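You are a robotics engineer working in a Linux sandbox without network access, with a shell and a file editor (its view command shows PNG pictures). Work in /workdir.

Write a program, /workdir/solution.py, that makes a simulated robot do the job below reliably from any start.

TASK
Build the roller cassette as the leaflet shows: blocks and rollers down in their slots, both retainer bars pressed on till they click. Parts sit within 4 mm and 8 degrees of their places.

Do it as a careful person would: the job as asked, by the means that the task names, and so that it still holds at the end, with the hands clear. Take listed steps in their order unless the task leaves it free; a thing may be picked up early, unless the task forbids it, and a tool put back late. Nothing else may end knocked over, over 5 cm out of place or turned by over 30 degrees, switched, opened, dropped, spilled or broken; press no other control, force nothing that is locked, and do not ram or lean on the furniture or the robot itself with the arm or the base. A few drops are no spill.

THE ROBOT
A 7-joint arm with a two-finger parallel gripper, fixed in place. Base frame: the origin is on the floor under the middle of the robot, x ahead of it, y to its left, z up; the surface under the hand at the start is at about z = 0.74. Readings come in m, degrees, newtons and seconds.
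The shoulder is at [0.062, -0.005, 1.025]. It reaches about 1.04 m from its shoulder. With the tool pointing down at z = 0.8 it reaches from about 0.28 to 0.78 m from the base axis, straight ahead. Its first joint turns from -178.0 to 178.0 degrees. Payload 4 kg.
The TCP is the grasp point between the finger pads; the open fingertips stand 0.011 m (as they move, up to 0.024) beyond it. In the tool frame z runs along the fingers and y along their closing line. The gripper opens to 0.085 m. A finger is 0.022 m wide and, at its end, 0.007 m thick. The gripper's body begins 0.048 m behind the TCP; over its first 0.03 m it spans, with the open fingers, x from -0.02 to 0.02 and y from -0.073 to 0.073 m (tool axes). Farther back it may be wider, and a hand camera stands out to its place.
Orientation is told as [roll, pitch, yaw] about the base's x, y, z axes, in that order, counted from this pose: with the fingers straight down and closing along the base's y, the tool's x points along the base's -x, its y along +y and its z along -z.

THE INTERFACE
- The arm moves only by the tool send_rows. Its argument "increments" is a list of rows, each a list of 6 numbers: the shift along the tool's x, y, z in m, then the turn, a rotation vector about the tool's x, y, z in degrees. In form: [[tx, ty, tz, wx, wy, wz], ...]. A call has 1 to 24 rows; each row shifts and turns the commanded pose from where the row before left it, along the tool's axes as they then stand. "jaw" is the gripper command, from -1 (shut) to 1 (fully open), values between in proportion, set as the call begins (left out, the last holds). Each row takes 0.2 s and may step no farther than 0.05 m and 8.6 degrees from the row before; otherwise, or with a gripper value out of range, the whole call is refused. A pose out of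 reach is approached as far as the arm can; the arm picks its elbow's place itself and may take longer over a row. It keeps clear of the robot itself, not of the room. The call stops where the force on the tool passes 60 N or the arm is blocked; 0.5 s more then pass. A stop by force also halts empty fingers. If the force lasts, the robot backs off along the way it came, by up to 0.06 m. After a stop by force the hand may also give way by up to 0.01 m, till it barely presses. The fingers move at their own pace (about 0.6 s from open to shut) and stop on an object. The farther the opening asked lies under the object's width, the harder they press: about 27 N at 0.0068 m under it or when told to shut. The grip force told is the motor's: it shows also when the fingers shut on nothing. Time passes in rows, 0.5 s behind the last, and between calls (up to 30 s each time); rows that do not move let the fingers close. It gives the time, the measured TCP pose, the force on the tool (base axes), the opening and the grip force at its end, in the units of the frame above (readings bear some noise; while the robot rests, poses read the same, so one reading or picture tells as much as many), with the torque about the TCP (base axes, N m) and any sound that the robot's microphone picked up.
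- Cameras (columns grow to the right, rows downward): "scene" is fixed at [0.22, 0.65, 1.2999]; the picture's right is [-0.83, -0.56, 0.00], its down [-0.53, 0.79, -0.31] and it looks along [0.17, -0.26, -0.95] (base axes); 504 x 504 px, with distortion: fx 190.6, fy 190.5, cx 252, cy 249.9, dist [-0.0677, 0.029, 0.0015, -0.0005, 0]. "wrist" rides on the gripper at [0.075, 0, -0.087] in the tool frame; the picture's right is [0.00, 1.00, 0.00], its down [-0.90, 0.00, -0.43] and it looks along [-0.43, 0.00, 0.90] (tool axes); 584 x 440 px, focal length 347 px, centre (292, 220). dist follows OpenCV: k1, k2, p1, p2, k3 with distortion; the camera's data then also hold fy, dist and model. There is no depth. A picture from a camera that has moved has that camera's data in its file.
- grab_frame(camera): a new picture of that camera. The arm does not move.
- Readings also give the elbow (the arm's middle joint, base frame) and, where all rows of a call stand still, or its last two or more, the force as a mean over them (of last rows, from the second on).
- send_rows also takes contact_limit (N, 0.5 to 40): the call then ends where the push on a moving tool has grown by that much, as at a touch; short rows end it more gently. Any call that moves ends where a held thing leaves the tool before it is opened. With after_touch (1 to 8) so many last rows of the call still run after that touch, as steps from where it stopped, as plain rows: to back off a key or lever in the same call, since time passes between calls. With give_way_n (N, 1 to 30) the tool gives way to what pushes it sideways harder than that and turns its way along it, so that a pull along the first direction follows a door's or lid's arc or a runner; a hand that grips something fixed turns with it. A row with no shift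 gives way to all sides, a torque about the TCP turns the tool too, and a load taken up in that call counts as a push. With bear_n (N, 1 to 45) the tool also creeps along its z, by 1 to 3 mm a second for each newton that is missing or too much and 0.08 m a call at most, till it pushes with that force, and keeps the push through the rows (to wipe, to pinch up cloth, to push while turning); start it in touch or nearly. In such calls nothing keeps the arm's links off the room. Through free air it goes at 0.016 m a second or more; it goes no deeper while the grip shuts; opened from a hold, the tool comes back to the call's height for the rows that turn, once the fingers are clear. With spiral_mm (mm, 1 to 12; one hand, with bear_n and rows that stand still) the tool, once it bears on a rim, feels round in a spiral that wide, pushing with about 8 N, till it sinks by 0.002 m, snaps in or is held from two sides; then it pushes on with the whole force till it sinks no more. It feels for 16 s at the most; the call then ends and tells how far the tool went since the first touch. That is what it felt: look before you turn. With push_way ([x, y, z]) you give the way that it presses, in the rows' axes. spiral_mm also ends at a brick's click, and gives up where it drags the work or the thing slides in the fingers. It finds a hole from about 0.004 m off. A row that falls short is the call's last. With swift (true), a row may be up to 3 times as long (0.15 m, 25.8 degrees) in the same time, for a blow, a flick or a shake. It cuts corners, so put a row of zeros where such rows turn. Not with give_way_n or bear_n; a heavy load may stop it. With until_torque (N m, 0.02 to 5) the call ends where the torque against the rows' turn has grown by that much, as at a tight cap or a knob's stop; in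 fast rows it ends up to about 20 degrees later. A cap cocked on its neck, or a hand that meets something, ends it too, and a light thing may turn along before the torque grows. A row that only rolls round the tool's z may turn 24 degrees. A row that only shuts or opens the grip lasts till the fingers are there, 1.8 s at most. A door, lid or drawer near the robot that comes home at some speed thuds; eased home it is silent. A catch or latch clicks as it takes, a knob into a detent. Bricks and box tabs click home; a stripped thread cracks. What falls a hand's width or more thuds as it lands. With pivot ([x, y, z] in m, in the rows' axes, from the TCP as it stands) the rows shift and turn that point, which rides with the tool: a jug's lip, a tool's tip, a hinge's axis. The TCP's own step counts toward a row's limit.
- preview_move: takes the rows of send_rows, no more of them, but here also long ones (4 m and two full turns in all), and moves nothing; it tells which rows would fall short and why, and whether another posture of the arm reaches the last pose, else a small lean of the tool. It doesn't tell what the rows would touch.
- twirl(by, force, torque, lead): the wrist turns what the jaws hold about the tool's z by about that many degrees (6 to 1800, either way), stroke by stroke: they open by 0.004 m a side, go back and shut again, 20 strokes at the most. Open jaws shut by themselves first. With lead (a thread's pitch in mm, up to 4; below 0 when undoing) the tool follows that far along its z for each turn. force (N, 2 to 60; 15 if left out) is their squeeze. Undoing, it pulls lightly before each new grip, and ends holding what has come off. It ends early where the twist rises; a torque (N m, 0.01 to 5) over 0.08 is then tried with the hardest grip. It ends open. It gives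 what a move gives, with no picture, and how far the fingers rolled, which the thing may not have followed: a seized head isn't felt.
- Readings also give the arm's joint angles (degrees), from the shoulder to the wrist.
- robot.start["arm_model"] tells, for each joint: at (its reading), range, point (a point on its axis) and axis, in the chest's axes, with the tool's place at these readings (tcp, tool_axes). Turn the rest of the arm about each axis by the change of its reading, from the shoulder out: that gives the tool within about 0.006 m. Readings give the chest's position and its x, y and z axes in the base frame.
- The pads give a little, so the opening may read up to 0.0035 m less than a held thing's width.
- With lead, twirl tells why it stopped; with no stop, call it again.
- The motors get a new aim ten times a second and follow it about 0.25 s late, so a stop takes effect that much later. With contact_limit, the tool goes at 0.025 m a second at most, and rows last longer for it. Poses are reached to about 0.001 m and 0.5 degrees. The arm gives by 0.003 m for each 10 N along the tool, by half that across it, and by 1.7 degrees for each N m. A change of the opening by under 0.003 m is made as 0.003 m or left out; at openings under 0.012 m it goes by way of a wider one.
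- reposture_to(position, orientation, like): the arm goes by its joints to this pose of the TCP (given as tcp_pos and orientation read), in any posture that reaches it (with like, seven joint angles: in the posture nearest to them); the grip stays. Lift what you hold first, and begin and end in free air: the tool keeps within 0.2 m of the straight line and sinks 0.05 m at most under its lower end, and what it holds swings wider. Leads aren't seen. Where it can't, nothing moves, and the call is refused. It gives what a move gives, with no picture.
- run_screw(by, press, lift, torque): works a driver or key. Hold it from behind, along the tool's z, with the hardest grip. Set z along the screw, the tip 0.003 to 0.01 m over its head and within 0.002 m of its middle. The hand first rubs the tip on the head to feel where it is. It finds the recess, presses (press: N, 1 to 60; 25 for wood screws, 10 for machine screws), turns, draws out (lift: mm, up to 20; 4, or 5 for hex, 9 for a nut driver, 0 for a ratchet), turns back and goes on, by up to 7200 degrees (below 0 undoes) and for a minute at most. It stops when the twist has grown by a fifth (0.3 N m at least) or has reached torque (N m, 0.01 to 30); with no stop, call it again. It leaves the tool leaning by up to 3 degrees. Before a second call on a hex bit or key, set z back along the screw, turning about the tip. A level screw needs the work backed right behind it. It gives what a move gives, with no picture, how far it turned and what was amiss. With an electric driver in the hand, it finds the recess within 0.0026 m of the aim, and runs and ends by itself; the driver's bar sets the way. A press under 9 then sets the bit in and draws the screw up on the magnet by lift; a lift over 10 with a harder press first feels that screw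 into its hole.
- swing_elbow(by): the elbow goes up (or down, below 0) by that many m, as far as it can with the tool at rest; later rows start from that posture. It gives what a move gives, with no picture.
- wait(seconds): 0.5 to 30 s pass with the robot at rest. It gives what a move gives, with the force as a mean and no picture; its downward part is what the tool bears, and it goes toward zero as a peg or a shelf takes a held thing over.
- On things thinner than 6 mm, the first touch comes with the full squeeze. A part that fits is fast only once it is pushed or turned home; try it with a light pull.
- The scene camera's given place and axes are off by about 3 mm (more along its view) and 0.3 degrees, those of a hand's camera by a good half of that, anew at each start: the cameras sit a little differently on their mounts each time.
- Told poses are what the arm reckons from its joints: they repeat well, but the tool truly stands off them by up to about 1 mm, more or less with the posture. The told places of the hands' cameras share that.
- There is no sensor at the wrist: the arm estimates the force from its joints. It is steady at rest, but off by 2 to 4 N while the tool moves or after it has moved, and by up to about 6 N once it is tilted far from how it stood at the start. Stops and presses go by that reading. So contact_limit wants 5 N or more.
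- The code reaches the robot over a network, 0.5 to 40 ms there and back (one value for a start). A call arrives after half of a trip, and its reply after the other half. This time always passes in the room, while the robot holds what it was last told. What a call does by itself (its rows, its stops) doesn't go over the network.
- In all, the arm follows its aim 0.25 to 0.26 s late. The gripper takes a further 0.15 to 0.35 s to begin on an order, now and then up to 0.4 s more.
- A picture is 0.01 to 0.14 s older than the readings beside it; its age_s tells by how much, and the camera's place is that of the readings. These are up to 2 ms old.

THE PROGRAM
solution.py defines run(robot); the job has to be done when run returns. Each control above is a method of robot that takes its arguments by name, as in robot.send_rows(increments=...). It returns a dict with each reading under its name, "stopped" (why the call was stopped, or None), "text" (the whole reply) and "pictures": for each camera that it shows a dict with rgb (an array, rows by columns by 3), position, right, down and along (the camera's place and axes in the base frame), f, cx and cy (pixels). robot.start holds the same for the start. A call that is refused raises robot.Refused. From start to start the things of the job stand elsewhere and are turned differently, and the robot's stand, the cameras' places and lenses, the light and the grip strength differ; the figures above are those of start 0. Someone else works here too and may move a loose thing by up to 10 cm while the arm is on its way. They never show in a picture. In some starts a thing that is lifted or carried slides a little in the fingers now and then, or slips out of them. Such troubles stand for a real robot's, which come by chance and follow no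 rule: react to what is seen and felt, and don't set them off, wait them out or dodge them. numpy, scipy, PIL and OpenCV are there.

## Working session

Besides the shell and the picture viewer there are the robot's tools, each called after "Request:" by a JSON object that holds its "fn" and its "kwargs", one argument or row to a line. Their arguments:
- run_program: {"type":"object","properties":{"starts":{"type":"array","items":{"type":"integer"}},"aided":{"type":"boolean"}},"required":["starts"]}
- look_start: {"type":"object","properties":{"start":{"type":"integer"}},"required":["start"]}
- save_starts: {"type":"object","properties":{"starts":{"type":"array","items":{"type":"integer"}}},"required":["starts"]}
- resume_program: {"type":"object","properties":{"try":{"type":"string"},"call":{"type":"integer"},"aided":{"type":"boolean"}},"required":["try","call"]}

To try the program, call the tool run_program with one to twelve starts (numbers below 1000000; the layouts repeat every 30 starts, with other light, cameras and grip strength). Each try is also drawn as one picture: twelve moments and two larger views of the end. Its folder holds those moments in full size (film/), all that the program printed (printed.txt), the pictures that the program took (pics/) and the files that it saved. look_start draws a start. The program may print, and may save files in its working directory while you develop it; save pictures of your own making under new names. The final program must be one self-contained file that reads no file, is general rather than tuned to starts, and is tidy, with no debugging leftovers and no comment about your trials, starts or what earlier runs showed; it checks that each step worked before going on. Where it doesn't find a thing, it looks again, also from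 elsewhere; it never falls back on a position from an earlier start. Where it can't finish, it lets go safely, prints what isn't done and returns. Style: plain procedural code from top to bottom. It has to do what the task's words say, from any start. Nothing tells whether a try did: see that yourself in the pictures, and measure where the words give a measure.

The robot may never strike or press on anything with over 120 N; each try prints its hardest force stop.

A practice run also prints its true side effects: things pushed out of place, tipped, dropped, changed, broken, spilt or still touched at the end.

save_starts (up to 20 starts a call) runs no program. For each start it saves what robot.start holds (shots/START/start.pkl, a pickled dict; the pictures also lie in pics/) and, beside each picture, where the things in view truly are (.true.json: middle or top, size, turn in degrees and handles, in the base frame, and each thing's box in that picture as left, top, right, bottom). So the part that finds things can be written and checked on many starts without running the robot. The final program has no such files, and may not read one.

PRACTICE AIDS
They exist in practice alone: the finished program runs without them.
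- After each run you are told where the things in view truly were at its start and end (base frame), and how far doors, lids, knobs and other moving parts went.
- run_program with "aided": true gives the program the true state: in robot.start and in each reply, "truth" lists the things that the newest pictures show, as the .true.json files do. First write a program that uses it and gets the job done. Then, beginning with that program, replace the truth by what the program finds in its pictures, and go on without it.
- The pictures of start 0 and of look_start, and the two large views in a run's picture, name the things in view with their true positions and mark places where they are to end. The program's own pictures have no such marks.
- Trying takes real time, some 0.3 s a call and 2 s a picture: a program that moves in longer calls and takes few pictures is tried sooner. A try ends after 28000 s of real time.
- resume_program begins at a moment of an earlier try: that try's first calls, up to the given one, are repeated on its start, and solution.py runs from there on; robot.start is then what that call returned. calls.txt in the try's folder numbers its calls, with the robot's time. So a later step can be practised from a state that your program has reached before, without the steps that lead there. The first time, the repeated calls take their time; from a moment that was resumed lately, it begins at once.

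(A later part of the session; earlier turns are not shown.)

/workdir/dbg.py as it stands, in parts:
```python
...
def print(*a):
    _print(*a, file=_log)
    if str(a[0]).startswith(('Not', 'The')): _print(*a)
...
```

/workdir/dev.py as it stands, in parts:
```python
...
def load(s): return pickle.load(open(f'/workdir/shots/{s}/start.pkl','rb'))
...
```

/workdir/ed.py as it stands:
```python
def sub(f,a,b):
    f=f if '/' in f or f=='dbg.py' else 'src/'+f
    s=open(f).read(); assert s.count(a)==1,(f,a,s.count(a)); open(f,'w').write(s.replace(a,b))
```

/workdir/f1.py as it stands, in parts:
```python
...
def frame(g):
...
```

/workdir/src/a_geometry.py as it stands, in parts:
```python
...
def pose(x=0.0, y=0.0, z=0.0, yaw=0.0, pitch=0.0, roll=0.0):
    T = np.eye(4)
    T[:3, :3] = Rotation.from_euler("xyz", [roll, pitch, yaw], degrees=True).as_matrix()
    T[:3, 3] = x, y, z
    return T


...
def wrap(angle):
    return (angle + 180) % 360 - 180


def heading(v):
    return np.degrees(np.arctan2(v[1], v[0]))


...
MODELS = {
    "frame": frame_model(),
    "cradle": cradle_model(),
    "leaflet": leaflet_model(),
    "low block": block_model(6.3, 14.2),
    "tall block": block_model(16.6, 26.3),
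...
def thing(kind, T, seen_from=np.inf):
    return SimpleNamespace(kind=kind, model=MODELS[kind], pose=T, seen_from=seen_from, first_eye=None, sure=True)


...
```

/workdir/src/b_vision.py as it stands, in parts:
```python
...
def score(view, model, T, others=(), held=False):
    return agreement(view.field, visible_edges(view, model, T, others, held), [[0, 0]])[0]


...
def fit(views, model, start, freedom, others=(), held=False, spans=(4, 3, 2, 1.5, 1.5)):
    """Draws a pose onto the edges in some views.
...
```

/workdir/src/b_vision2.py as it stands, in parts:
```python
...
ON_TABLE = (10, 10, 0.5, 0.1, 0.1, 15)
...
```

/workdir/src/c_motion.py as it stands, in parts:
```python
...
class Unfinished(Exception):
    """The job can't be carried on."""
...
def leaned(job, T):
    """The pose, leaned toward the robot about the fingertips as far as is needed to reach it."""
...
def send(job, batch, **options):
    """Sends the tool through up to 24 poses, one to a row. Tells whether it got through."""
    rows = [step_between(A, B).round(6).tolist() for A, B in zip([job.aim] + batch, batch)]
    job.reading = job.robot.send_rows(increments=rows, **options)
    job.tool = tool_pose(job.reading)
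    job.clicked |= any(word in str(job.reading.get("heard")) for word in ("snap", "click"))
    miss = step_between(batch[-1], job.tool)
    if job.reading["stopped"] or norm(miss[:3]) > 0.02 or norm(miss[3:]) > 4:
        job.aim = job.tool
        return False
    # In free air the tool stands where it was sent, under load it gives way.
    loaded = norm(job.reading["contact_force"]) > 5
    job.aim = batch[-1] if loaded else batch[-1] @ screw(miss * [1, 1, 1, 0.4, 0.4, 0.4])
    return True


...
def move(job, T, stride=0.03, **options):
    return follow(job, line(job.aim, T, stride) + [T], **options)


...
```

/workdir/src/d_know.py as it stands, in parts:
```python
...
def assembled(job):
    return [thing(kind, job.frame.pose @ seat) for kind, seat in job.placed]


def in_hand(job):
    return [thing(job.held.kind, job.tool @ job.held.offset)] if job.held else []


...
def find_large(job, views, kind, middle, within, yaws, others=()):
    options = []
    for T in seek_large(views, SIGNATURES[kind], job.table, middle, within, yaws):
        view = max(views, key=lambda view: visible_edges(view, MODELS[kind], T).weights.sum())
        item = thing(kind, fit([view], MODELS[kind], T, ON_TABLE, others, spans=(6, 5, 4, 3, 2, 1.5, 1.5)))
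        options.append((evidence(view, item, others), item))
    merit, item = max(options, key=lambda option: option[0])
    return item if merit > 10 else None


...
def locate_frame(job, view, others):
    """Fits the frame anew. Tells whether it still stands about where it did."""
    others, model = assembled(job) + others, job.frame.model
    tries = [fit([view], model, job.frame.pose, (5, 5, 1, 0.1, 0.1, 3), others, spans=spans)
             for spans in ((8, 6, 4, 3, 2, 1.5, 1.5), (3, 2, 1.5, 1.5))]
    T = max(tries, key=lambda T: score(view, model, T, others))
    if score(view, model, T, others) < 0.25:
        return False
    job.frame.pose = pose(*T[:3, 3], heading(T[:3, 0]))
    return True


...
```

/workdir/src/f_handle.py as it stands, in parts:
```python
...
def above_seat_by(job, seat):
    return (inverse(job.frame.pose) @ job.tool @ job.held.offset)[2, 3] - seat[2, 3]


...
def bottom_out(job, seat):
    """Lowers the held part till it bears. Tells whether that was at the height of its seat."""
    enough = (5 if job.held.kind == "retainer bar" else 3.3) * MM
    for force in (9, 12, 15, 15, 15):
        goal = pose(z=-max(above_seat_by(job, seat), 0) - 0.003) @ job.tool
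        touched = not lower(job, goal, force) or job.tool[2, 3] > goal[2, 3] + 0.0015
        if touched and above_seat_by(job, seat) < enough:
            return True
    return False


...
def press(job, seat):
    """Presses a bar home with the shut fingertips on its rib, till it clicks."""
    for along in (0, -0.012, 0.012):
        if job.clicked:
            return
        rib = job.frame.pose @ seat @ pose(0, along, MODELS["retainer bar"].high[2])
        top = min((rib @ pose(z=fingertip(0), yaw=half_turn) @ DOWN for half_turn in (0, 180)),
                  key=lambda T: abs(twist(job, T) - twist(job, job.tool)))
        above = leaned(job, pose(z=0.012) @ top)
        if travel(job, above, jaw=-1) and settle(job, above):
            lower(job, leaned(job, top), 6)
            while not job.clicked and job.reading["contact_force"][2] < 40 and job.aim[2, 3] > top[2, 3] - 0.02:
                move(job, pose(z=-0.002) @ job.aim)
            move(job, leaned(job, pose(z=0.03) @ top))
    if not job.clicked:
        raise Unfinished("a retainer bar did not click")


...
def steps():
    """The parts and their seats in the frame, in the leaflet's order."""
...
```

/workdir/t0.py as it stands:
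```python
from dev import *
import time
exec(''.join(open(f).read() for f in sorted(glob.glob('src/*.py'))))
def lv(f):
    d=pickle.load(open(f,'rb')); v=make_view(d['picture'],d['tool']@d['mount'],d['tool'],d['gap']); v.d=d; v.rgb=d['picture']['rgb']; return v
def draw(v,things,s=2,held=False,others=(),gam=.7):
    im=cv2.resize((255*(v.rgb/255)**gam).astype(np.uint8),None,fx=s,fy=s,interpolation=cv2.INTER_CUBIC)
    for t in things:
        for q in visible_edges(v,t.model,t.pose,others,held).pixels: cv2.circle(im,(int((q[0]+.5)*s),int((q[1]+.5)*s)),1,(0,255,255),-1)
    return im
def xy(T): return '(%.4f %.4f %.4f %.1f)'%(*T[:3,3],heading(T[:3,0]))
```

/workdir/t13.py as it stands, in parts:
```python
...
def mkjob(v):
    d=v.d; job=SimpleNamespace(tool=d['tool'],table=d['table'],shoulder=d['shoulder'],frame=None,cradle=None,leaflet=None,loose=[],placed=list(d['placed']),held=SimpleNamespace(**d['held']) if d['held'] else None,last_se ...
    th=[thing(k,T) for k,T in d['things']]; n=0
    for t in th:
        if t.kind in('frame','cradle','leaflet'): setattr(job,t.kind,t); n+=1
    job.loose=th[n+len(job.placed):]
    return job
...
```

```bash
cd /workdir; grep -n -B6 -A3 "snap\|click" runs/012_start12/log.txt | cut -c1-150 | head -50; echo; tail -40 runs/012_start18/log.txt | cut -c1-150; ls runs/012_start12 | grep -v pkl
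```

```text
300-    frame ok=1 q0.57 d[-0.1 1.3 -6.7 0.0 0.0 -0.2]
301-  look v063 sight t=708
302-    hold ret q0.52 d[0.2 -0.0 -0.5] rot[0.0 0.5 -0.1] 
303-    frame ok=1 q0.59 d[0.2 0.1 -0.1 0.0 0.0 0.2]
304-    lower ok=0 t=714.0 miss[2.0 0.2 -11.2 -0.1 0.2 -0.0] F[0.0 2.7 1.5] gap15.9 stopped in row 4: touch 
305-    lower ok=0 t=715.3 miss[1.1 -0.0 -11.3 0.1 -0.1 -0.1] F[0.1 3.3 1.3] gap15.9 stopped in row 3: touch 
306:    lower ok=0 t=716.6 miss[1.2 0.1 -10.1 -0.2 0.3 0.1] F[1.3 4.2 -0.7] gap15.9 stopped in row 3: touch {'heard': 'snap'}
307-    lower ok=0 t=718.1 miss[1.1 0.1 -10.1 0.1 -0.1 0.0] F[0.6 3.2 1.3] gap15.9 stopped in row 3: touch 
308-    lower ok=0 t=719.5 miss[1.0 -0.0 -10.1 0.1 0.0 -0.0] F[1.4 3.8 0.6] gap15.9 stopped in row 3: touch 
309-    lower ok=1 t=720.5 miss[-1.8 -1.0 0.4 0.0 -0.5 0.0] F[-1.8 1.8 -2.0] gap15.9  {'heard': 'pop'}
--
311-    hold ret q0.53 d[-0.2 0.0 -0.1] rot[0.0 1.0 0.1] 
312-    frame ok=1 q0.67 d[-0.3 0.2 1.5 0.0 0.0 -0.3]
313-  look v065 sight t=726
314-    hold ret q0.49 d[0.1 -0.0 -0.2] rot[0.0 0.6 -0.0] 
315-    frame ok=1 q0.64 d[-0.3 -0.1 -0.1 0.0 0.0 0.2]
316-    lower ok=0 t=729.6 miss[1.2 -0.1 -10.2 -0.0 -0.0 0.0] F[-2.6 1.2 1.4] gap15.9 stopped in row 4: touch 
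317:    lower ok=0 t=731.0 miss[0.6 0.3 -9.0 0.0 0.5 0.0] F[-2.7 0.2 -0.6] gap15.9 stopped in row 3: touch {'heard': 'snap'}
318-    lower ok=1 t=731.9 miss[0.6 0.0 -9.0 -0.1 -0.2 -0.0] F[-4.1 -2.1 13.7] gap15.9  
319-    lower ok=1 t=732.6 miss[0.7 -0.0 -9.0 -0.1 -0.0 -0.0] F[-4.6 -2.6 13.4] gap15.9  
320-    lower ok=1 t=733.4 miss[0.6 0.0 -9.0 -0.0 -0.1 -0.0] F[-4.2 -2.3 13.1] gap15.9  
--
353-    sits=1 retainer bar q0.52 d[-0.0 -0.7 3.0 -0.3 0.0 -0.4]
354-    lower ok=0 t=805.2 miss[-0.4 -0.5 -5.1 -0.1 -0.1 -0.1] F[-2.6 -0.8 2.6] gap0.0 stopped in row 3: touch 
355-    move ok=1 t=807.1 miss[0.0 -0.4 -3.9 0.1 -0.1 -0.0] F[-3.2 -2.2 8.0] gap0.0  
356-    move ok=1 t=808.0 miss[-0.1 -0.6 -5.9 0.2 -0.1 0.0] F[-2.5 -2.4 10.7] gap0.0  
357-    move ok=1 t=808.9 miss[0.1 -0.6 -7.8 0.4 -0.2 0.0] F[-2.6 -1.8 13.7] gap0.0  
358-    move ok=1 t=809.8 miss[-0.1 -0.6 -9.7 0.3 -0.1 0.0] F[-3.1 -4.4 17.0] gap0.0  
359:    move ok=1 t=810.8 miss[0.3 -0.7 -10.7 0.4 -0.2 0.0] F[-2.1 -4.0 18.3] gap0.0  {'heard': 'snap'}
360-The cassette is built.

 take low block (0.3953 -0.0835 0.7387 y159.6) up1.0 r0.346 ax0 p0 r0 tw84
  look v013 take t=156
    lower ok=1 t=162.3 miss[-0.2 -0.7 0.5 0.1 0.1 -0.2] F[0.7 -0.6 0.2] gap30.9  
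    set_jaw ok=1 t=163.5 miss[-0.0 0.2 0.1 0.1 0.1 -0.1] F[-0.9 -1.0 0.2] gap18.9  
 insert low block (-0.0850 0.0210 0.0142 y0.0) r0.413
  look v014 sight t=172
    hold low q0.62 d[0.1 -0.2 -0.2] rot[-0.0 -0.4 0.3] 
    frame ok=1 q0.65 d[-0.1 -0.0 0.2 0.0 0.0 0.0]
  look v015 sight t=178
    hold low q0.66 d[0.0 0.0 -0.0] rot[0.0 0.0 0.1] 
    frame ok=1 q0.64 d[0.1 0.1 -0.4 0.0 0.0 0.0]
    lower ok=1 t=184.3 miss[0.8 -0.4 -2.9 0.1 0.0 0.0] F[-2.1 -1.3 7.6] gap18.9  
    release at [-84.7 20.2 14.2 -0.0 -0.1 0.1]
    set_jaw ok=1 t=186.4 miss[0.0 0.0 0.0 0.0 0.0 0.0] F[-0.7 -1.6 0.3] gap24.8  
 -> inserted
  look v016 sits t=190
    frame ok=1 q0.63 d[-0.2 -0.0 0.1 0.0 0.0 -0.0]
    sits=1 low block q0.44 d[-0.1 -0.9 -0.2 0.0 -0.0 0.1]
 plan 0.4s seat
 take low block (0.5532 -0.2354 0.7386 y138.4) up1.0 r0.547 ax0 p0 r0 tw74
  look v017 take t=199
    lower ok=1 t=205.7 miss[0.2 -0.3 -0.2 -0.0 0.0 0.2] F[-0.3 -0.6 0.1] gap30.9  
    set_jaw ok=1 t=207.1 miss[0.1 0.1 0.1 -0.1 0.0 0.1] F[-0.6 -0.8 0.1] gap18.9  
 insert low block (0.0850 -0.0210 0.0142 y180.0) r0.575
  look v018 sight t=215
    hold low q0.65 d[0.1 0.0 -0.1] rot[0.0 -0.4 -0.0] 
    frame ok=1 q0.56 d[-0.2 -2.4 0.5 0.0 0.0 0.0]
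  look v019 sight t=220
    hold low q0.70 d[0.0 -0.1 -0.1] rot[0.0 -0.1 0.1] 
    frame ok=1 q0.63 d[0.2 -0.2 -0.1 0.0 0.0 0.1]
    lower ok=0 t=227.0 miss[0.6 -0.3 -72.4 -0.1 -0.2 -0.0] F[-1.1 -1.2 1.1] gap18.9 stopped in row 4: touch 
    lower ok=0 t=228.2 miss[0.6 0.1 -72.2 0.0 0.0 -0.0] F[0.2 -1.3 2.3] gap18.9 stopped in row 3: touch 
    lower ok=1 t=231.7 miss[0.4 0.2 -2.5 0.0 -0.1 -0.1] F[-2.3 -3.0 6.1] gap18.9  
    release at [85.7 -21.2 13.7 -0.1 0.4 179.9]
    set_jaw ok=1 t=233.8 miss[-0.0 -0.0 0.1 0.0 0.0 -0.0] F[-0.7 -2.4 0.9] gap24.8  
 -> inserted
  look v020 sits t=237
    frame ok=1 q0.55 d[-0.0 -0.0 -0.4 0.0 0.0 -0.0]
    sits=1 low block q0.42 d[0.3 0.3 0.8 -0.0 0.0 -0.0]
Not finished: no low block can be gripped. Still to be fitted: low block, metal roller, metal roller, tall block, tall block, tall block, tall block, 
calls.txt
film
film.png
log.txt
pics
printed.txt
solution.py
```

```bash
cd /workdir && python st.py 012; grep -c "SEARCH " runs/012*/log.txt; grep -h "GONE\|FALLEN\|DROPPED\|FAILED\|calib\|MOVED" runs/012*/log.txt | cut -c1-140 | head -40
```

```text
release
  low block      n 23 min [-0.7 -1.3 -0.7] med [ 0.1 -0.4 -0. ] max [0.7 0.3 1.5]
  metal roller   n 10 min [-0.6 -0.9 -0.5] med [ 0.  -0.4 -0.1] max [1.  0.3 0.2]
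  tall block     n 20 min [-0.5 -1.  -1.5] med [ 0.1  -0.25  0.2 ] max [0.7 0.4 1.7]
  rubber roller  n 10 min [-0.1 -0.8 -0.4] med [ 0.25 -0.35  0.05] max [0.6 0.2 0.4]
  adhesive roll  n  5 min [-0.3 -0.4 -0.1] med [-0.1  0.   0.3] max [0.5 0.5 0.3]
  retainer bar   n 10 min [-0.5 -1.6 -0.9] med [-0.2  -0.65  1.  ] max [0.5 0.2 4.3]
sits
  low block      n 23 min [ 0.39 -0.8  -0.9  -0.2  -0.    0.   -0.1 ] med [ 0.47 -0.1  -0.5   0.5   0.    0.    0.  ] max [ 0.55  0.6   0.5   1.   -0.    0.    0.2 ]
  metal roller   n 10 min [ 0.43 -0.6  -0.8  -0.1   0.   -0.2  -0.3 ] med [ 0.49 -0.15 -0.35  0.    0.    0.   -0.05] max [0.7 1.  0.2 0.4 0.  0.1 0.2]
  tall block     n 20 min [ 0.19 -0.6  -0.8  -0.3   0.    0.   -0.3 ] med [ 0.23  0.05 -0.3   0.3   0.    0.   -0.05] max [0.33 0.3  0.4  1.   0.   0.1  0.1 ]
  rubber roller  n 10 min [ 0.31 -0.3  -0.8  -0.6  -0.   -0.   -0.2 ] med [ 0.34  0.1  -0.3   0.1   0.    0.05  0.  ] max [ 0.37  0.7   0.4   0.6  -0.    0.2   0.4 ]
  adhesive roll  n  5 min [ 0.64 -0.4  -0.3  -0.3  -0.   -0.5  -0.1 ] med [ 0.68  0.2  -0.1  -0.2   0.   -0.3   0.  ] max [ 0.71  0.5   0.3   0.2  -0.    0.2   0.2 ]
  retainer bar   n 10 min [ 0.43 -1.   -1.5  -0.3  -0.5   0.   -0.4 ] med [ 0.51  0.   -0.8   2.4  -0.1   0.    0.  ] max [0.56 0.4  0.1  3.2  0.1  0.   0.3 ]
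hold
  low            n 54 min [ 0.57 -0.4  -0.2  -0.7   0.    0.    0.  ] med [0.66 0.   0.   0.   0.   0.   0.  ] max [0.74 0.2  0.1  1.2  0.   0.   0.  ]
  met            n 20 min [ 0.53 -1.3  -0.1  -0.3   0.    0.    0.  ] med [0.61 0.   0.   0.   0.   0.   0.  ] max [0.73 0.2  0.1  0.8  0.   0.   0.  ]
  tal            n 42 min [ 0.58 -0.5  -0.1  -0.6   0.    0.    0.  ] med [0.66 0.   0.   0.   0.   0.   0.  ] max [0.74 0.3  0.2  0.7  0.   0.   0.  ]
  rub            n 20 min [ 0.65 -0.5  -0.1  -0.6   0.    0.    0.  ] med [0.72 0.   0.   0.   0.   0.   0.  ] max [0.8 0.2 0.1 0.4 0.  0.  0. ]
  adh            n 10 min [ 0.63 -0.4  -0.   -0.8   0.    0.    0.  ] med [ 0.77  0.    0.   -0.1   0.    0.    0.  ] max [0.81 0.2  0.1  0.7  0.   0.   0.  ]
  ret            n 25 min [ 0.49 -0.5  -0.1  -0.7   0.    0.    0.  ] med [ 0.58  0.    0.   -0.1   0.    0.    0.  ] max [0.79 0.4  0.1  1.9  0.   0.   0.  ]
frame
  low block      n 75 min [ 0.49 -1.1  -2.4  -1.3  -0.1  -0.1  -0.8 ] med [0.65 0.   0.   0.   0.   0.   0.  ] max [0.78 1.7  1.9  1.   0.   0.   0.2 ]
  metal roller   n 30 min [ 0.54 -0.4  -0.8  -1.2   0.    0.   -0.2 ] med [ 0.61  0.   -0.1   0.    0.    0.    0.  ] max [0.7 0.5 0.4 2.1 0.  0.  0.1]
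  tall block     n 62 min [ 0.5 -1.  -2.4 -2.1  0.   0.  -0.2] med [0.64 0.   0.1  0.05 0.   0.   0.  ] max [0.76 0.5  1.3  1.2  0.   0.   0.2 ]
  rubber roller  n 30 min [ 0.57 -0.6  -0.7  -0.8   0.    0.   -0.1 ] med [0.66 0.   0.   0.   0.   0.   0.  ] max [0.74 0.3  1.6  1.8  0.   0.   0.1 ]
  adhesive roll  n 15 min [ 0.56 -0.3  -0.3  -0.2   0.    0.   -0.1 ] med [0.66 0.   0.   0.   0.   0.   0.  ] max [0.73 0.6  0.4  0.8  0.   0.   0.1 ]
  retainer bar   n 34 min [ 0.56 -1.2  -0.8  -6.7   0.    0.   -0.4 ] med [ 0.65 -0.1   0.1  -0.1   0.    0.    0.  ] max [0.82 1.1  1.6  4.4  0.   0.   0.4 ]
runs/012_start12/log.txt:2
runs/012_start13/log.txt:2
runs/012_start14/log.txt:4
runs/012_start15/log.txt:2
runs/012_start16/log.txt:0
runs/012_start18/log.txt:2
calibrate q0.82 [-0.2 -0.9 5.1 -0.0 -0.1 -0.1]
calibrate q0.88 [1.1 -1.3 0.2 0.0 -0.0 -0.1]
calibrate q0.96 [0.4 -0.3 -0.7 -0.0 0.0 0.0]
 TAKE FAILED
    FALLEN low block (0.7135 -0.0052 0.7378 y43.9) [0.7133 -0.0052 0.7449] up1.0 q0.63 ev81
calibrate q0.90 [0.5 0.0 0.3 -0.0 -0.1 -0.1]
 TAKE FAILED
    FALLEN low block (0.2743 0.3936 0.7394 y117.9) [0.2743 0.3936 0.7465] up1.0 q0.62 ev121
calibrate q0.97 [-0.2 -1.1 -0.7 0.1 0.0 0.0]
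 -> INSERT FAILED
calibrate q0.95 [2.2 1.1 -2.9 0.1 0.1 0.1]
    FALLEN low block (0.7286 0.0533 0.7768 y167.6) [0.7297 0.0530 0.7697] up-1.0 q0.41 ev5
```

```bash
cd /workdir && sed -n 290,352p runs/012_start12/log.txt | cut -c1-150; grep -h "frame ok" runs/012_start12/log.txt | awk '{printf "%s ", $6}'; echo; head -42 runs/012_start18/log.txt | cut -c1-150
```

```text
    frame ok=1 q0.61 d[0.1 -0.2 0.1 0.0 0.0 -0.0]
    sits=1 adhesive roll q0.69 d[0.5 0.3 0.2 0.0 -0.3 0.2]
 plan 0.4s seat
 take retainer bar (0.2905 0.3780 0.7382 y30.0) up1.0 r0.443 ax0 p6 r0 tw76
  look v061 take t=686
    lower ok=1 t=693.5 miss[0.6 0.2 -0.4 -0.1 0.3 0.3] F[-2.8 -0.5 0.8] gap28.1  
    set_jaw ok=1 t=694.7 miss[-0.0 0.1 -0.1 -0.1 0.2 0.2] F[-2.9 -0.6 0.9] gap15.9  
 insert retainer bar (-0.0850 0.0000 0.0860 y180.0) r0.552
  look v062 sight t=703
    hold ret q0.52 d[-0.2 0.0 -0.5] rot[0.0 0.6 -0.1] 
    frame ok=1 q0.57 d[-0.1 1.3 -6.7 0.0 0.0 -0.2]
  look v063 sight t=708
    hold ret q0.52 d[0.2 -0.0 -0.5] rot[0.0 0.5 -0.1] 
    frame ok=1 q0.59 d[0.2 0.1 -0.1 0.0 0.0 0.2]
    lower ok=0 t=714.0 miss[2.0 0.2 -11.2 -0.1 0.2 -0.0] F[0.0 2.7 1.5] gap15.9 stopped in row 4: touch 
    lower ok=0 t=715.3 miss[1.1 -0.0 -11.3 0.1 -0.1 -0.1] F[0.1 3.3 1.3] gap15.9 stopped in row 3: touch 
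    lower ok=0 t=716.6 miss[1.2 0.1 -10.1 -0.2 0.3 0.1] F[1.3 4.2 -0.7] gap15.9 stopped in row 3: touch {'heard': 'snap'}
    lower ok=0 t=718.1 miss[1.1 0.1 -10.1 0.1 -0.1 0.0] F[0.6 3.2 1.3] gap15.9 stopped in row 3: touch 
    lower ok=0 t=719.5 miss[1.0 -0.0 -10.1 0.1 0.0 -0.0] F[1.4 3.8 0.6] gap15.9 stopped in row 3: touch 
    lower ok=1 t=720.5 miss[-1.8 -1.0 0.4 0.0 -0.5 0.0] F[-1.8 1.8 -2.0] gap15.9  {'heard': 'pop'}
  look v064 sight t=723
    hold ret q0.53 d[-0.2 0.0 -0.1] rot[0.0 1.0 0.1] 
    frame ok=1 q0.67 d[-0.3 0.2 1.5 0.0 0.0 -0.3]
  look v065 sight t=726
    hold ret q0.49 d[0.1 -0.0 -0.2] rot[0.0 0.6 -0.0] 
    frame ok=1 q0.64 d[-0.3 -0.1 -0.1 0.0 0.0 0.2]
    lower ok=0 t=729.6 miss[1.2 -0.1 -10.2 -0.0 -0.0 0.0] F[-2.6 1.2 1.4] gap15.9 stopped in row 4: touch 
    lower ok=0 t=731.0 miss[0.6 0.3 -9.0 0.0 0.5 0.0] F[-2.7 0.2 -0.6] gap15.9 stopped in row 3: touch {'heard': 'snap'}
    lower ok=1 t=731.9 miss[0.6 0.0 -9.0 -0.1 -0.2 -0.0] F[-4.1 -2.1 13.7] gap15.9  
    lower ok=1 t=732.6 miss[0.7 -0.0 -9.0 -0.1 -0.0 -0.0] F[-4.6 -2.6 13.4] gap15.9  
    lower ok=1 t=733.4 miss[0.6 0.0 -9.0 -0.0 -0.1 -0.0] F[-4.2 -2.3 13.1] gap15.9  
    lower ok=1 t=734.7 miss[-1.1 -0.9 -0.4 -0.2 -0.6 -0.0] F[-2.1 2.2 -1.8] gap15.9  {'heard': 'pop'}
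  look v066 sight t=738
    hold ret q0.54 d[-0.2 0.1 0.2] rot[0.1 1.2 0.1] 
    frame ok=1 q0.63 d[0.1 0.3 4.4 0.0 0.0 -0.3]
  look v067 sight t=742
    hold ret q0.53 d[-0.0 -0.0 -0.0] rot[-0.0 0.0 -0.0] 
    frame ok=1 q0.64 d[0.3 0.3 -1.6 0.0 0.0 -0.0]
    lower ok=0 t=748.8 miss[1.1 0.5 -7.3 -0.0 0.5 0.1] F[0.5 1.2 2.0] gap15.9 stopped in row 4: touch 
    release at [-85.2 -1.2 90.3 0.0 -0.5 -179.9]
    set_jaw ok=1 t=751.1 miss[-0.8 -0.4 0.1 0.2 -0.4 -0.0] F[-0.2 1.3 -0.3] gap22.4  
 -> inserted
  look v068 sits t=754
    frame ok=1 q0.61 d[0.5 0.1 -0.2 0.0 0.0 -0.1]
    sits=1 retainer bar q0.43 d[-0.4 -1.1 3.2 0.0 -0.0 0.0]
 plan 0.1s seat
 take retainer bar (0.4137 0.2083 0.7379 y39.8) up1.0 r0.410 ax0 p0 r0 tw99
  look v069 take t=762
    lower ok=1 t=769.0 miss[0.3 -0.3 -0.6 0.0 -0.1 0.1] F[-0.7 0.2 0.2] gap28.4  
    set_jaw ok=1 t=770.2 miss[-0.0 0.0 -0.1 0.0 -0.0 0.1] F[-0.7 0.1 0.3] gap15.9  
 insert retainer bar (0.0850 0.0000 0.0860 y180.0) r0.599
  look v070 sight t=779
    hold ret q0.60 d[-0.0 -0.0 -0.7] rot[-0.0 0.7 -0.1] 
    frame ok=1 q0.58 d[-0.9 -0.7 -0.0 0.0 0.0 0.2]
  look v071 sight t=784
    hold ret q0.57 d[0.1 -0.0 -0.3] rot[-0.1 0.3 0.1] 
    frame ok=1 q0.58 d[0.3 0.4 -0.3 0.0 0.0 -0.2]
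    lower ok=0 t=788.5 miss[0.6 0.0 -7.3 -0.0 0.3 0.0] F[-1.0 0.9 2.1] gap15.9 stopped in row 4: touch 
    release at [84.8 -0.7 90.2 0.3 0.4 179.8]
    set_jaw ok=1 t=790.6 miss[-0.8 -0.4 0.1 0.2 -0.4 0.0] F[-0.9 -0.3 -1.4] gap22.4  
 -> inserted
  look v072 sits t=793
    frame ok=1 q0.63 d[-0.1 -0.2 0.3 0.0 0.0 0.3]
0.2 -0.1 0.1 -0.6 -0.2 0.2 0.6 0.4 0.0 -0.7 -0.2 -0.2 1.0 0.2 0.1 0.3 -0.4 0.2 -1.0 -0.3 0.4 -0.4 -0.2 -0.7 0.7 0.3 0.3 -0.6 -0.3 0.1 0.3 0.9 0.0 0.7 -0.5 -0.0 -0.0 -0.1 0.1 -6.7 -0.1 1.5 -0.1 4.4 -1.6 -0.2 -0.0 -0.3 0.3 
calibrate q0.95 [2.2 1.1 -2.9 0.1 0.1 0.1]
  look v001 survey t=15
  look v002 survey t=19
  look v003 survey t=23
  look v004 survey t=28
    NEW low block (0.5541 -0.2374 0.7385 y139.2) up1.0 q0.46
    NEW low block (0.5896 -0.0749 0.7385 y64.9) up1.0 q0.55
    NEW low block (0.3951 -0.0861 0.7385 y160.0) up1.0 q0.56
    NEW tall block (0.5370 -0.1733 0.7385 y149.7) up1.0 q0.56
    NEW retainer bar (0.4841 -0.0921 0.7385 y58.9) up1.0 q0.59
    NEW tall block (0.3751 -0.3711 0.7385 y152.1) up1.0 q0.57
    NEW tall block (0.5009 -0.2624 0.7385 y60.2) up1.0 q0.57
    NEW tall block (0.4118 -0.1789 0.7385 y67.6) up1.0 q0.55
    NEW retainer bar (0.5243 -0.3400 0.7385 y68.4) up1.0 q0.58
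   frame (0.5416 0.1060 0.7389 y47.9) inf
   cradle (0.5055 0.3972 0.7399 y-111.6) inf
   leaflet (0.7384 0.2045 0.7384 y-101.5) inf
   rubber roller (0.5441 0.3820 0.7699 y-111.6) 0.25
   rubber roller (0.4511 0.4187 0.7700 y-111.6) 0.25
   metal roller (0.4046 0.4371 0.7700 y-111.6) 0.25
   metal roller (0.4976 0.4003 0.7699 y-111.6) 0.25
   adhesive roll (0.5999 0.3599 0.7699 y-111.6) 0.25
   low block (0.5526 -0.2354 0.7385 y138.0) 0.45
   low block (0.5879 -0.0741 0.7385 y64.8) 0.41
   low block (0.3941 -0.0849 0.7385 y159.9) 0.47
   tall block (0.5355 -0.1715 0.7385 y149.7) 0.43
   retainer bar (0.4822 -0.0921 0.7385 y59.0) 0.43
   tall block (0.3751 -0.3711 0.7385 y152.1) 0.56
   tall block (0.5009 -0.2624 0.7385 y60.2) 0.46
   tall block (0.4118 -0.1789 0.7385 y67.6) 0.47
   retainer bar (0.5243 -0.3400 0.7385 y68.4) 0.50
 SEARCH low block 4 3
  look v005 look_round t=51
  look v006 look_round t=59
    note_fallen 5.7s
  look v007 look_round t=73
  look v008 look_round t=81
    note_fallen 25.6s
    FALLEN low block (0.7286 0.0533 0.7768 y167.6) [0.7297 0.0530 0.7697] up-1.0 q0.41 ev5
 SEARCH done
 plan 0.1s seat
 take low block (0.5885 -0.0741 0.7386 y64.7) up1.0 r0.534 ax0 p0 r0 tw-17
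```

```bash
cd /workdir && python m3.py 012_start12/62 012_start12/63 012_start12/66 012_start12/1r; cat m3.py
```

```text
from t0 import *
import sys
# args: run/N[r][z]  (r = raw, z = zoom on fingers)
ims=[]
for a in sys.argv[1:]:
    d,n=a.split('/'); raw='r' in n; z='z' in n; k=int(n.strip('rz'))
    v=lv(f'runs/{d}/v{k:03d}.pkl'); th=[thing(k,T) for k,T in v.d['things']]
    h=v.d['held']
    if z:
        im=draw(v,[] if raw or not h else [thing(h['kind'],v.tool@h['offset'])],s=3,held=True)[3*205:3*205+440,3*292-292:3*292+292].copy()
    else: im=draw(v,[] if raw else th+([thing(h['kind'],v.tool@h['offset'])] if h else []),s=1)
    cv2.putText(im,a+' '+v.d['tag'],(5,20),0,.6,(255,255,255),2); ims.append(im)
if len(ims)==1: save('m',ims[0],2)
else:
    while len(ims)%2: ims.append(ims[0]*0)
    save('m',np.vstack([np.hstack(ims[i:i+2]) for i in range(0,len(ims),2)]))
```

View /workdir/tmp/m.png

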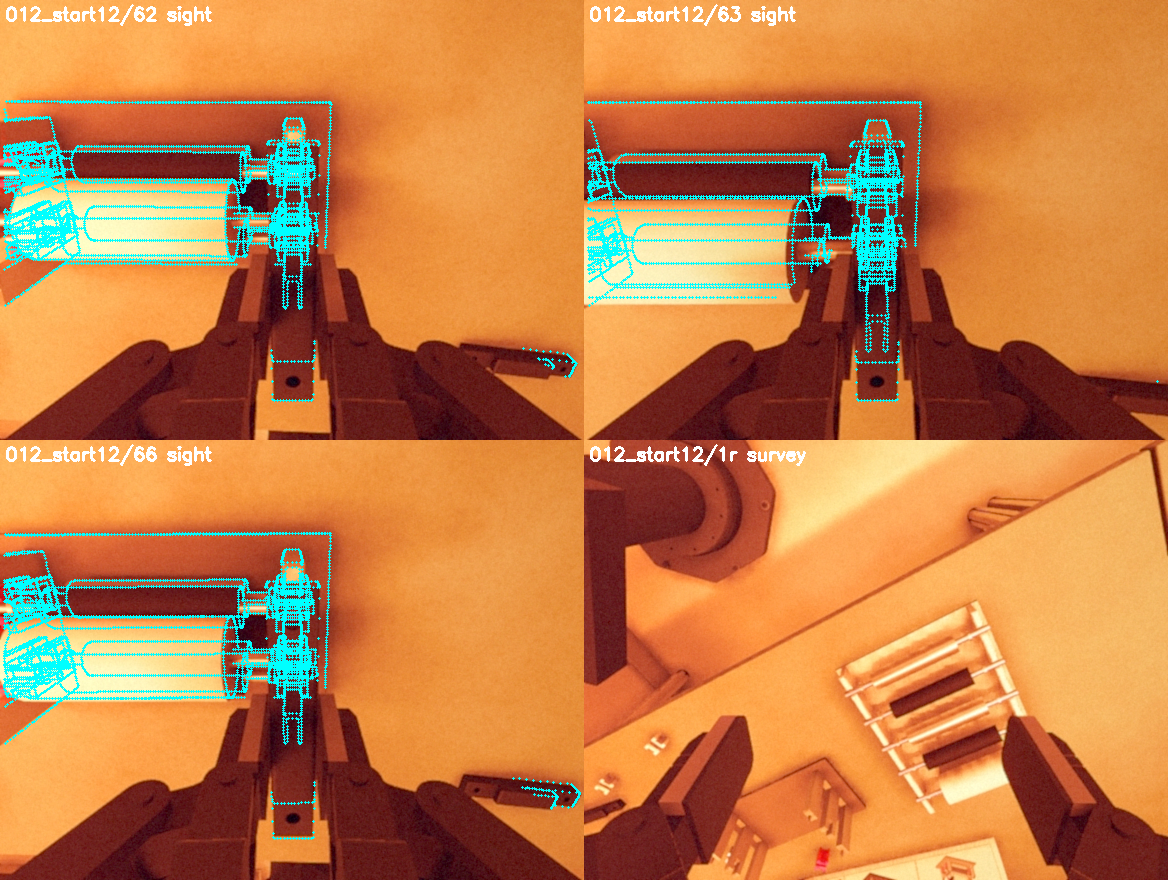

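```bash
cd /workdir && cat > t16.py <<'EOF'
from t13 import *
def A(job,view,others):
    model=job.frame.model
    tries=[fit([view],model,job.frame.pose,(5,5,1,.1,.1,3),others,spans=s) for s in ((8,6,4,3,2,1.5,1.5),(3,2,1.5,1.5))]
    return max(tries,key=lambda T:score(view,model,T,others))
def B(fz,sp=(2,1.5,1.5)):
  def f(job,view,others):
    model=job.frame.model; st=pose(z=job.table-job.frame.pose[2,3])@job.frame.pose
    tries=[fit([view],model,st,(5,5,.01,.01,.01,3),others,spans=s) for s in ((8,6,4,3,2),(3,2))]
    T=max(tries,key=lambda T:score(view,model,T,others))
    return fit([view],model,T,(2,2,fz,.1,.1,1),others,spans=sp)
  return f
V={'A':A,'B1':B(1),'B.2':B(.2),'B0':B(.01)}; R={k:[] for k in V}; G=[]
for f in sorted(glob.glob('runs/011*/v*.pkl'))[::1]:
    d=pickle.load(open(f,'rb'))
    if d['tag']!='sight': continue
    T=d['truth']; T=T['things'] if isinstance(T,dict) else T
    t=[t for t in T if 'frame' in t['name']]
    if not t or len(d['placed'])%2: continue
    v=lv(f); job=mkjob(v); others=assembled(job)+in_hand(job); seat=steps()[len(job.placed)][1]
    tr=pose(*t[0]['centre'][:2],.7385,t[0]['yaw'])
    if abs(wrap(t[0]['yaw']-heading(job.frame.pose[:3,0])))>90: tr=tr@pose(yaw=180)
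    G.append((f.split('/')[1],len(job.placed)))
    for k in V:
        F=V[k](job,v,others); R[k].append(v.tool[:3,:3].T@((F@seat)[:3,3]-(tr@seat)[:3,3])*1e3)
print(t)
np.set_printoptions(precision=2,suppress=True)
for k in R:
    r=np.array(R[k]); n=np.array([g[1] for g in G])
    for nm,m in (('early',n<12),('late',n>=12)): print(k,nm,m.sum(),'mean',r[m].mean(0),'sd',r[m].std(0),'max',abs(r[m]-r[m].mean(0)).max(0))
for n in (62,63,64,66,67):
    v=lv(f'runs/012_start12/v0{n}.pkl'); job=mkjob(v); others=assembled(job)+in_hand(job)
    print(n,[xy(V[k](job,v,others)) for k in V])
EOF
python t16.py 2>&1 | cut -c1-220 | head -30
```

```text
[{'name': 'cassette frame', 'centre': [0.405, 0.409, 0.787], 'size': [0.22, 0.12, 0.095], 'yaw': 164.0, 'tilt': 0, 'foot_top_z': [0.74, 0.835]}]
A early 96 mean [ 0.1  -0.08 -0.16] sd [0.64 0.63 0.64] max [1.93 1.34 1.83]
A late 24 mean [-0.32  0.07 -0.56] sd [0.49 0.4  1.2 ] max [1.34 0.73 3.05]
B1 early 96 mean [ 0.11 -0.08 -0.19] sd [0.63 0.62 0.5 ] max [1.92 1.35 1.32]
B1 late 24 mean [-0.35  0.07 -0.46] sd [0.48 0.42 0.6 ] max [1.37 0.93 1.45]
B.2 early 96 mean [ 0.09 -0.09 -0.04] sd [0.59 0.61 0.2 ] max [1.67 1.34 0.47]
B.2 late 24 mean [-0.35  0.06 -0.21] sd [0.48 0.43 0.24] max [1.36 0.98 0.59]
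B0 early 96 mean [ 0.08 -0.1   0.05] sd [0.57 0.61 0.12] max [1.61 1.36 0.43]
B0 late 24 mean [-0.34  0.06 -0.03] sd [0.48 0.43 0.08] max [1.36 0.98 0.21]
62 ['(0.3110 0.5110 0.7325 137.1)', '(0.3126 0.5115 0.7397 137.3)', '(0.3125 0.5116 0.7388 137.4)', '(0.3125 0.5116 0.7385 137.4)']
63 ['(0.3107 0.5110 0.7324 137.3)', '(0.3111 0.5109 0.7387 137.3)', '(0.3111 0.5108 0.7385 137.3)', '(0.3110 0.5108 0.7385 137.3)']
64 ['(0.3108 0.5106 0.7339 136.9)', '(0.3108 0.5107 0.7344 136.9)', '(0.3108 0.5108 0.7385 136.9)', '(0.3108 0.5108 0.7385 136.9)']
66 ['(0.3107 0.5102 0.7362 136.9)', '(0.3108 0.5103 0.7387 136.8)', '(0.3108 0.5103 0.7386 136.9)', '(0.3107 0.5103 0.7385 136.9)']
67 ['(0.3104 0.5103 0.7365 136.9)', '(0.3104 0.5103 0.7379 136.8)', '(0.3104 0.5104 0.7385 136.8)', '(0.3104 0.5104 0.7385 136.8)']
```

```bash
cd /workdir && python - <<'EOF'
from ed import sub
sub('d_know.py','''(5, 5, 1, 0.1, 0.1, 3), others, spans=spans)''','''(5, 5, 0.01, 0.01, 0.01, 3), others, spans=spans)''')
sub('d_know.py','''    job.frame.pose = pose(*T[:3, 3], heading(T[:3, 0]))''','''    job.frame.pose = pose(*T[:2, 3], job.table, heading(T[:3, 0]))''')
sub('d_know.py','''        item = thing(kind, fit([view], MODELS[kind], T, ON_TABLE, others, spans=(6, 5, 4, 3, 2, 1.5, 1.5)))
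''','''        T = fit([view], MODELS[kind], T, ON_TABLE, others, spans=(6, 5, 4, 3, 2, 1.5, 1.5))
        item = thing(kind, pose(*T[:2, 3], job.table, heading(T[:3, 0])))
''')
sub('c_motion.py','''    job.clicked |= any(word in str(job.reading.get("heard")) for word in ("snap", "click"))
''','''    heard = str(job.reading.get("heard"))
    job.clicked = (job.clicked or "snap" in heard or "click" in heard) and "pop" not in heard
''')
sub('f_handle.py','''        if touched and above_seat_by(job, seat) < enough:''','''        if job.clicked or touched and above_seat_by(job, seat) < enough:''')
sub('f_handle.py','''    for along in (0, -0.012, 0.012):
        if job.clicked:
            return
        rib''','''    for along in (0, -0.012, 0.012):
        rib''')
sub('f_handle.py','''            while not job.clicked and job.reading["contact_force"][2] < 40 and job.aim[2, 3] > top[2, 3] - 0.02:
                move(job, pose(z=-0.002) @ job.aim)
            move(job, leaned(job, pose(z=0.03) @ top))
    if not job.clicked:
        raise Unfinished("a retainer bar did not click")''','''            while job.reading["contact_force"][2] < (22 if job.clicked else 40) and job.aim[2, 3] > top[2, 3] - 0.028:
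                move(job, pose(z=-0.002) @ job.aim)
            move(job, leaned(job, pose(z=0.03) @ top))
            if job.clicked:
                return
    raise Unfinished("a retainer bar did not click")''')
EOF
grep -h "heard" runs/01[0-2]*/log.txt | grep -o "'heard': .*" | sort | uniq -c; grep -B3 -A14 "TAKE FAILED" runs/012_start14/log.txt | cut -c1-150 | head -60;  grep -B28 -A4 "INSERT FAILED" runs/012_start16/log.txt | cut -c1-150
```

```text
      2 'heard': 'pop'}
     24 'heard': 'snap'}
      1 'heard': 'thud'}
    lower ok=1 t=206.3 miss[-0.0 -0.3 0.6 0.1 -0.0 -0.2] F[0.0 0.4 0.9] gap31.2  
    set_jaw ok=1 t=207.6 miss[0.1 0.4 -0.4 -0.0 0.3 0.3] F[0.2 1.1 1.4] gap0.0  
    set_jaw ok=1 t=208.7 miss[-0.0 -0.1 -0.1 -0.0 0.2 0.2] F[0.2 1.0 1.4] gap30.7  
 TAKE FAILED
 SEARCH low block 1 0
  look v020 look_round t=215
  look v021 look_round t=223
    note_fallen 31.3s
    FALLEN low block (0.7135 -0.0052 0.7378 y43.9) [0.7133 -0.0052 0.7449] up1.0 q0.63 ev81
 SEARCH done
 plan 0.1s seat
 take low block (0.7135 -0.0052 0.7378 y43.9) up1.0 r0.654 ax0 p0 r0 tw-45
  look v022 take t=262
    lower ok=1 t=267.7 miss[0.1 0.5 0.9 -0.1 -0.0 -0.3] F[-0.5 0.3 1.0] gap30.7  
    set_jaw ok=1 t=268.8 miss[0.1 -0.1 -0.3 -0.0 -0.0 0.3] F[0.6 0.8 1.1] gap18.7  
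 insert low block (0.0850 0.0210 0.0142 y0.0) r0.508
  look v023 sight t=278
    hold low q0.60 d[-0.3 -0.0 -0.7] rot[-0.1 -0.2 -0.1] 
    frame ok=1 q0.74 d[0.3 0.3 0.0 0.0 0.0 -0.1]
  look v009 sight t=97
    hold low q0.67 d[0.0 0.0 -0.0] rot[0.0 -0.0 0.1] 
    frame ok=1 q0.72 d[-0.2 -0.1 -0.4 0.0 0.0 0.1]
    lower ok=0 t=106.4 miss[-1.1 -0.3 -11.5 0.0 0.1 -0.0] F[0.3 3.5 0.5] gap18.9 stopped in row 17: touch 
    lower ok=0 t=107.6 miss[-1.3 0.0 -11.5 -0.0 -0.1 0.0] F[0.1 2.3 1.3] gap18.9 stopped in row 3: touch 
    lower ok=0 t=108.9 miss[-1.5 -0.1 -11.2 -0.3 0.5 0.1] F[-0.5 1.4 1.1] gap18.9 stopped in row 3: touch 
    lower ok=0 t=110.2 miss[-1.3 0.1 -11.2 -0.2 0.1 0.0] F[0.5 3.4 -1.8] gap18.9 stopped in row 3: touch 
    lower ok=0 t=111.4 miss[-1.3 0.6 -9.8 0.2 0.4 -0.2] F[0.1 0.8 -3.4] gap18.9 stopped in row 3: touch 
    lower ok=1 t=114.8 miss[0.4 -0.1 -1.7 0.3 -1.3 -0.1] F[0.6 1.4 -3.2] gap18.9  
  look v010 sight t=118
    hold low q0.68 d[0.0 -0.0 -0.0] rot[-0.0 0.1 0.1] 
    frame ok=1 q0.73 d[0.7 0.9 0.3 0.0 0.0 -0.8]
  look v011 sight t=121
    hold low q0.67 d[-0.1 0.1 0.1] rot[-0.1 -0.0 -0.2] 
    frame ok=1 q0.72 d[-0.1 -0.0 0.1 0.0 0.0 -0.0]
    lower ok=0 t=130.6 miss[-1.2 0.2 -10.9 0.0 0.2 0.1] F[1.6 3.9 -0.9] gap18.9 stopped in row 17: touch 
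    lower ok=0 t=131.9 miss[-1.3 0.1 -10.8 -0.1 0.1 0.0] F[1.3 1.5 0.8] gap18.9 stopped in row 3: touch 
    lower ok=0 t=133.1 miss[-1.2 -0.1 -10.8 -0.2 -0.0 -0.0] F[1.8 3.0 -0.1] gap18.9 stopped in row 3: touch 
    lower ok=0 t=134.4 miss[-1.3 0.2 -10.8 -0.2 0.1 0.0] F[1.7 2.7 -0.5] gap18.9 stopped in row 3: touch 
    lower ok=0 t=135.7 miss[-1.3 0.0 -10.8 0.3 0.0 -0.1] F[2.0 2.4 -1.3] gap18.9 stopped in row 3: touch 
    lower ok=1 t=139.0 miss[-0.1 -0.5 0.0 0.1 -0.4 -0.0] F[1.1 0.9 -3.4] gap18.9  
 put_down
  look v012 put_down t=147
    hold low q0.66 d[-0.1 0.0 0.1] rot[-0.0 0.1 -0.0] 
    lower ok=0 t=151.8 miss[-0.7 0.2 -4.3 0.2 0.0 0.2] F[0.6 1.4 0.0] gap18.9 stopped in row 7: touch 
    release at [3.8 -176.3 0.0 0.0 -0.2 14.9]
    set_jaw ok=1 t=153.8 miss[-0.0 -0.0 -0.1 -0.1 0.1 -0.5] F[0.6 1.5 -0.4] gap25.3  
 -> INSERT FAILED
 plan 0.1s seat
 take low block (0.3314 0.5233 0.7385 y-173.0) up1.0 r0.590 ax0 p0 r0 tw34
  look v013 take t=161
    lower ok=1 t=167.4 miss[0.1 -0.3 0.4 -0.3 -0.2 -0.0] F[0.5 0.5 -0.4] gap30.1  
```

```bash
cd /workdir && grep -B52 "INSERT FAILED" runs/012_start16/log.txt | cut -c1-150 | head -26;  grep -A22 "INSERT FAILED" runs/012_start16/log.txt | cut -c1-150; python m3.py 012_start16/9 012_start16/9r 012_start16/11 012_start16/15r
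```

```text
   tall block (0.3923 0.1630 0.7385 y18.9) 0.45
   retainer bar (0.5016 0.2158 0.7385 y161.3) 0.42
   low block (0.7382 0.2424 0.7385 y38.8) 0.46
   tall block (0.5415 0.0895 0.7385 y30.8) 0.45
 plan 0.3s seat
 take low block (0.4557 0.2792 0.7385 y133.4) up1.0 r0.484 ax0 p-6 r0 tw7
  look v005 take t=53
    lower ok=1 t=58.5 miss[0.3 0.7 0.0 0.2 -0.1 0.1] F[0.2 0.2 -1.0] gap30.7  
    set_jaw ok=1 t=59.6 miss[-0.0 -0.0 -0.2 0.1 -0.1 0.0] F[0.2 0.0 -0.7] gap18.9  
 insert low block (-0.0850 -0.0210 0.0142 y0.0) r0.494
  look v006 sight t=66
    hold low q0.67 d[-0.4 -0.1 -0.4] rot[0.0 0.5 -0.1] 
    frame ok=1 q0.75 d[0.1 0.0 0.5 -0.0 0.0 -0.1]
  look v007 sight t=71
    hold low q0.67 d[0.0 0.0 0.0] rot[-0.1 0.0 -0.1] 
    frame ok=1 q0.71 d[-0.1 0.2 -0.2 0.0 0.0 0.0]
    lower ok=0 t=80.1 miss[-1.4 0.4 -11.0 -0.1 0.0 0.1] F[2.2 3.0 -1.2] gap18.9 stopped in row 16: touch 
    lower ok=0 t=81.3 miss[-1.4 -0.5 -10.9 -0.0 0.2 -0.1] F[1.3 2.3 -1.5] gap18.9 stopped in row 3: touch 
    lower ok=0 t=82.6 miss[-1.4 0.5 -10.8 -0.3 0.3 0.1] F[1.0 0.0 -1.6] gap18.9 stopped in row 3: touch 
    lower ok=0 t=83.9 miss[-0.5 0.1 -10.9 0.1 -0.1 -0.0] F[1.5 0.6 -2.4] gap18.9 stopped in row 3: touch 
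    lower ok=0 t=85.2 miss[-1.1 0.3 -11.0 0.1 -0.3 -0.0] F[1.0 0.6 -2.0] gap18.9 stopped in row 3: touch 
    lower ok=1 t=88.5 miss[-0.9 -0.8 0.2 0.0 0.0 -0.0] F[0.5 0.9 -4.5] gap18.9  
  look v008 sight t=92
    hold low q0.68 d[0.0 -0.1 -0.1] rot[0.0 -0.0 0.2] 
    frame ok=1 q0.74 d[0.3 0.3 0.0 0.0 0.0 -0.1]
  look v009 sight t=97
 -> INSERT FAILED
 plan 0.1s seat
 take low block (0.3314 0.5233 0.7385 y-173.0) up1.0 r0.590 ax0 p0 r0 tw34
  look v013 take t=161
    lower ok=1 t=167.4 miss[0.1 -0.3 0.4 -0.3 -0.2 -0.0] F[0.5 0.5 -0.4] gap30.1  
    set_jaw ok=1 t=168.6 miss[-0.0 0.1 -0.2 -0.2 -0.0 -0.0] F[0.6 0.5 -0.3] gap18.9  
 insert low block (-0.0850 -0.0210 0.0142 y0.0) r0.492
  look v014 sight t=176
    hold low q0.65 d[-0.2 0.1 -0.1] rot[0.1 0.4 -0.3] 
    frame ok=1 q0.71 d[-0.0 -0.1 0.1 0.0 0.0 -0.1]
  look v015 sight t=181
    hold low q0.65 d[-0.1 -0.1 0.1] rot[0.0 -0.0 0.1] 
    frame ok=1 q0.71 d[-0.2 0.2 -0.2 0.0 0.0 0.1]
    lower ok=0 t=190.0 miss[0.1 0.1 -2.9 0.0 0.1 0.0] F[-0.6 0.4 0.5] gap18.9 stopped in row 16: touch 
    release at [-85.3 -21.2 14.1 -0.1 -0.0 -0.1]
    set_jaw ok=1 t=192.0 miss[0.0 0.0 0.0 0.0 0.0 -0.0] F[-0.6 0.1 -0.1] gap25.3  
 -> inserted
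  look v016 sits t=195
    frame ok=1 q0.69 d[0.4 -0.1 -0.2 0.0 0.0 -0.0]
    sits=1 low block q0.50 d[-0.3 -0.4 0.5 0.0 -0.0 -0.0]
 plan 0.2s seat
 take low block (0.5380 0.3600 0.7385 y152.2) up1.0 r0.598 ax0 p0 r0 tw25
  look v017 take t=202
```

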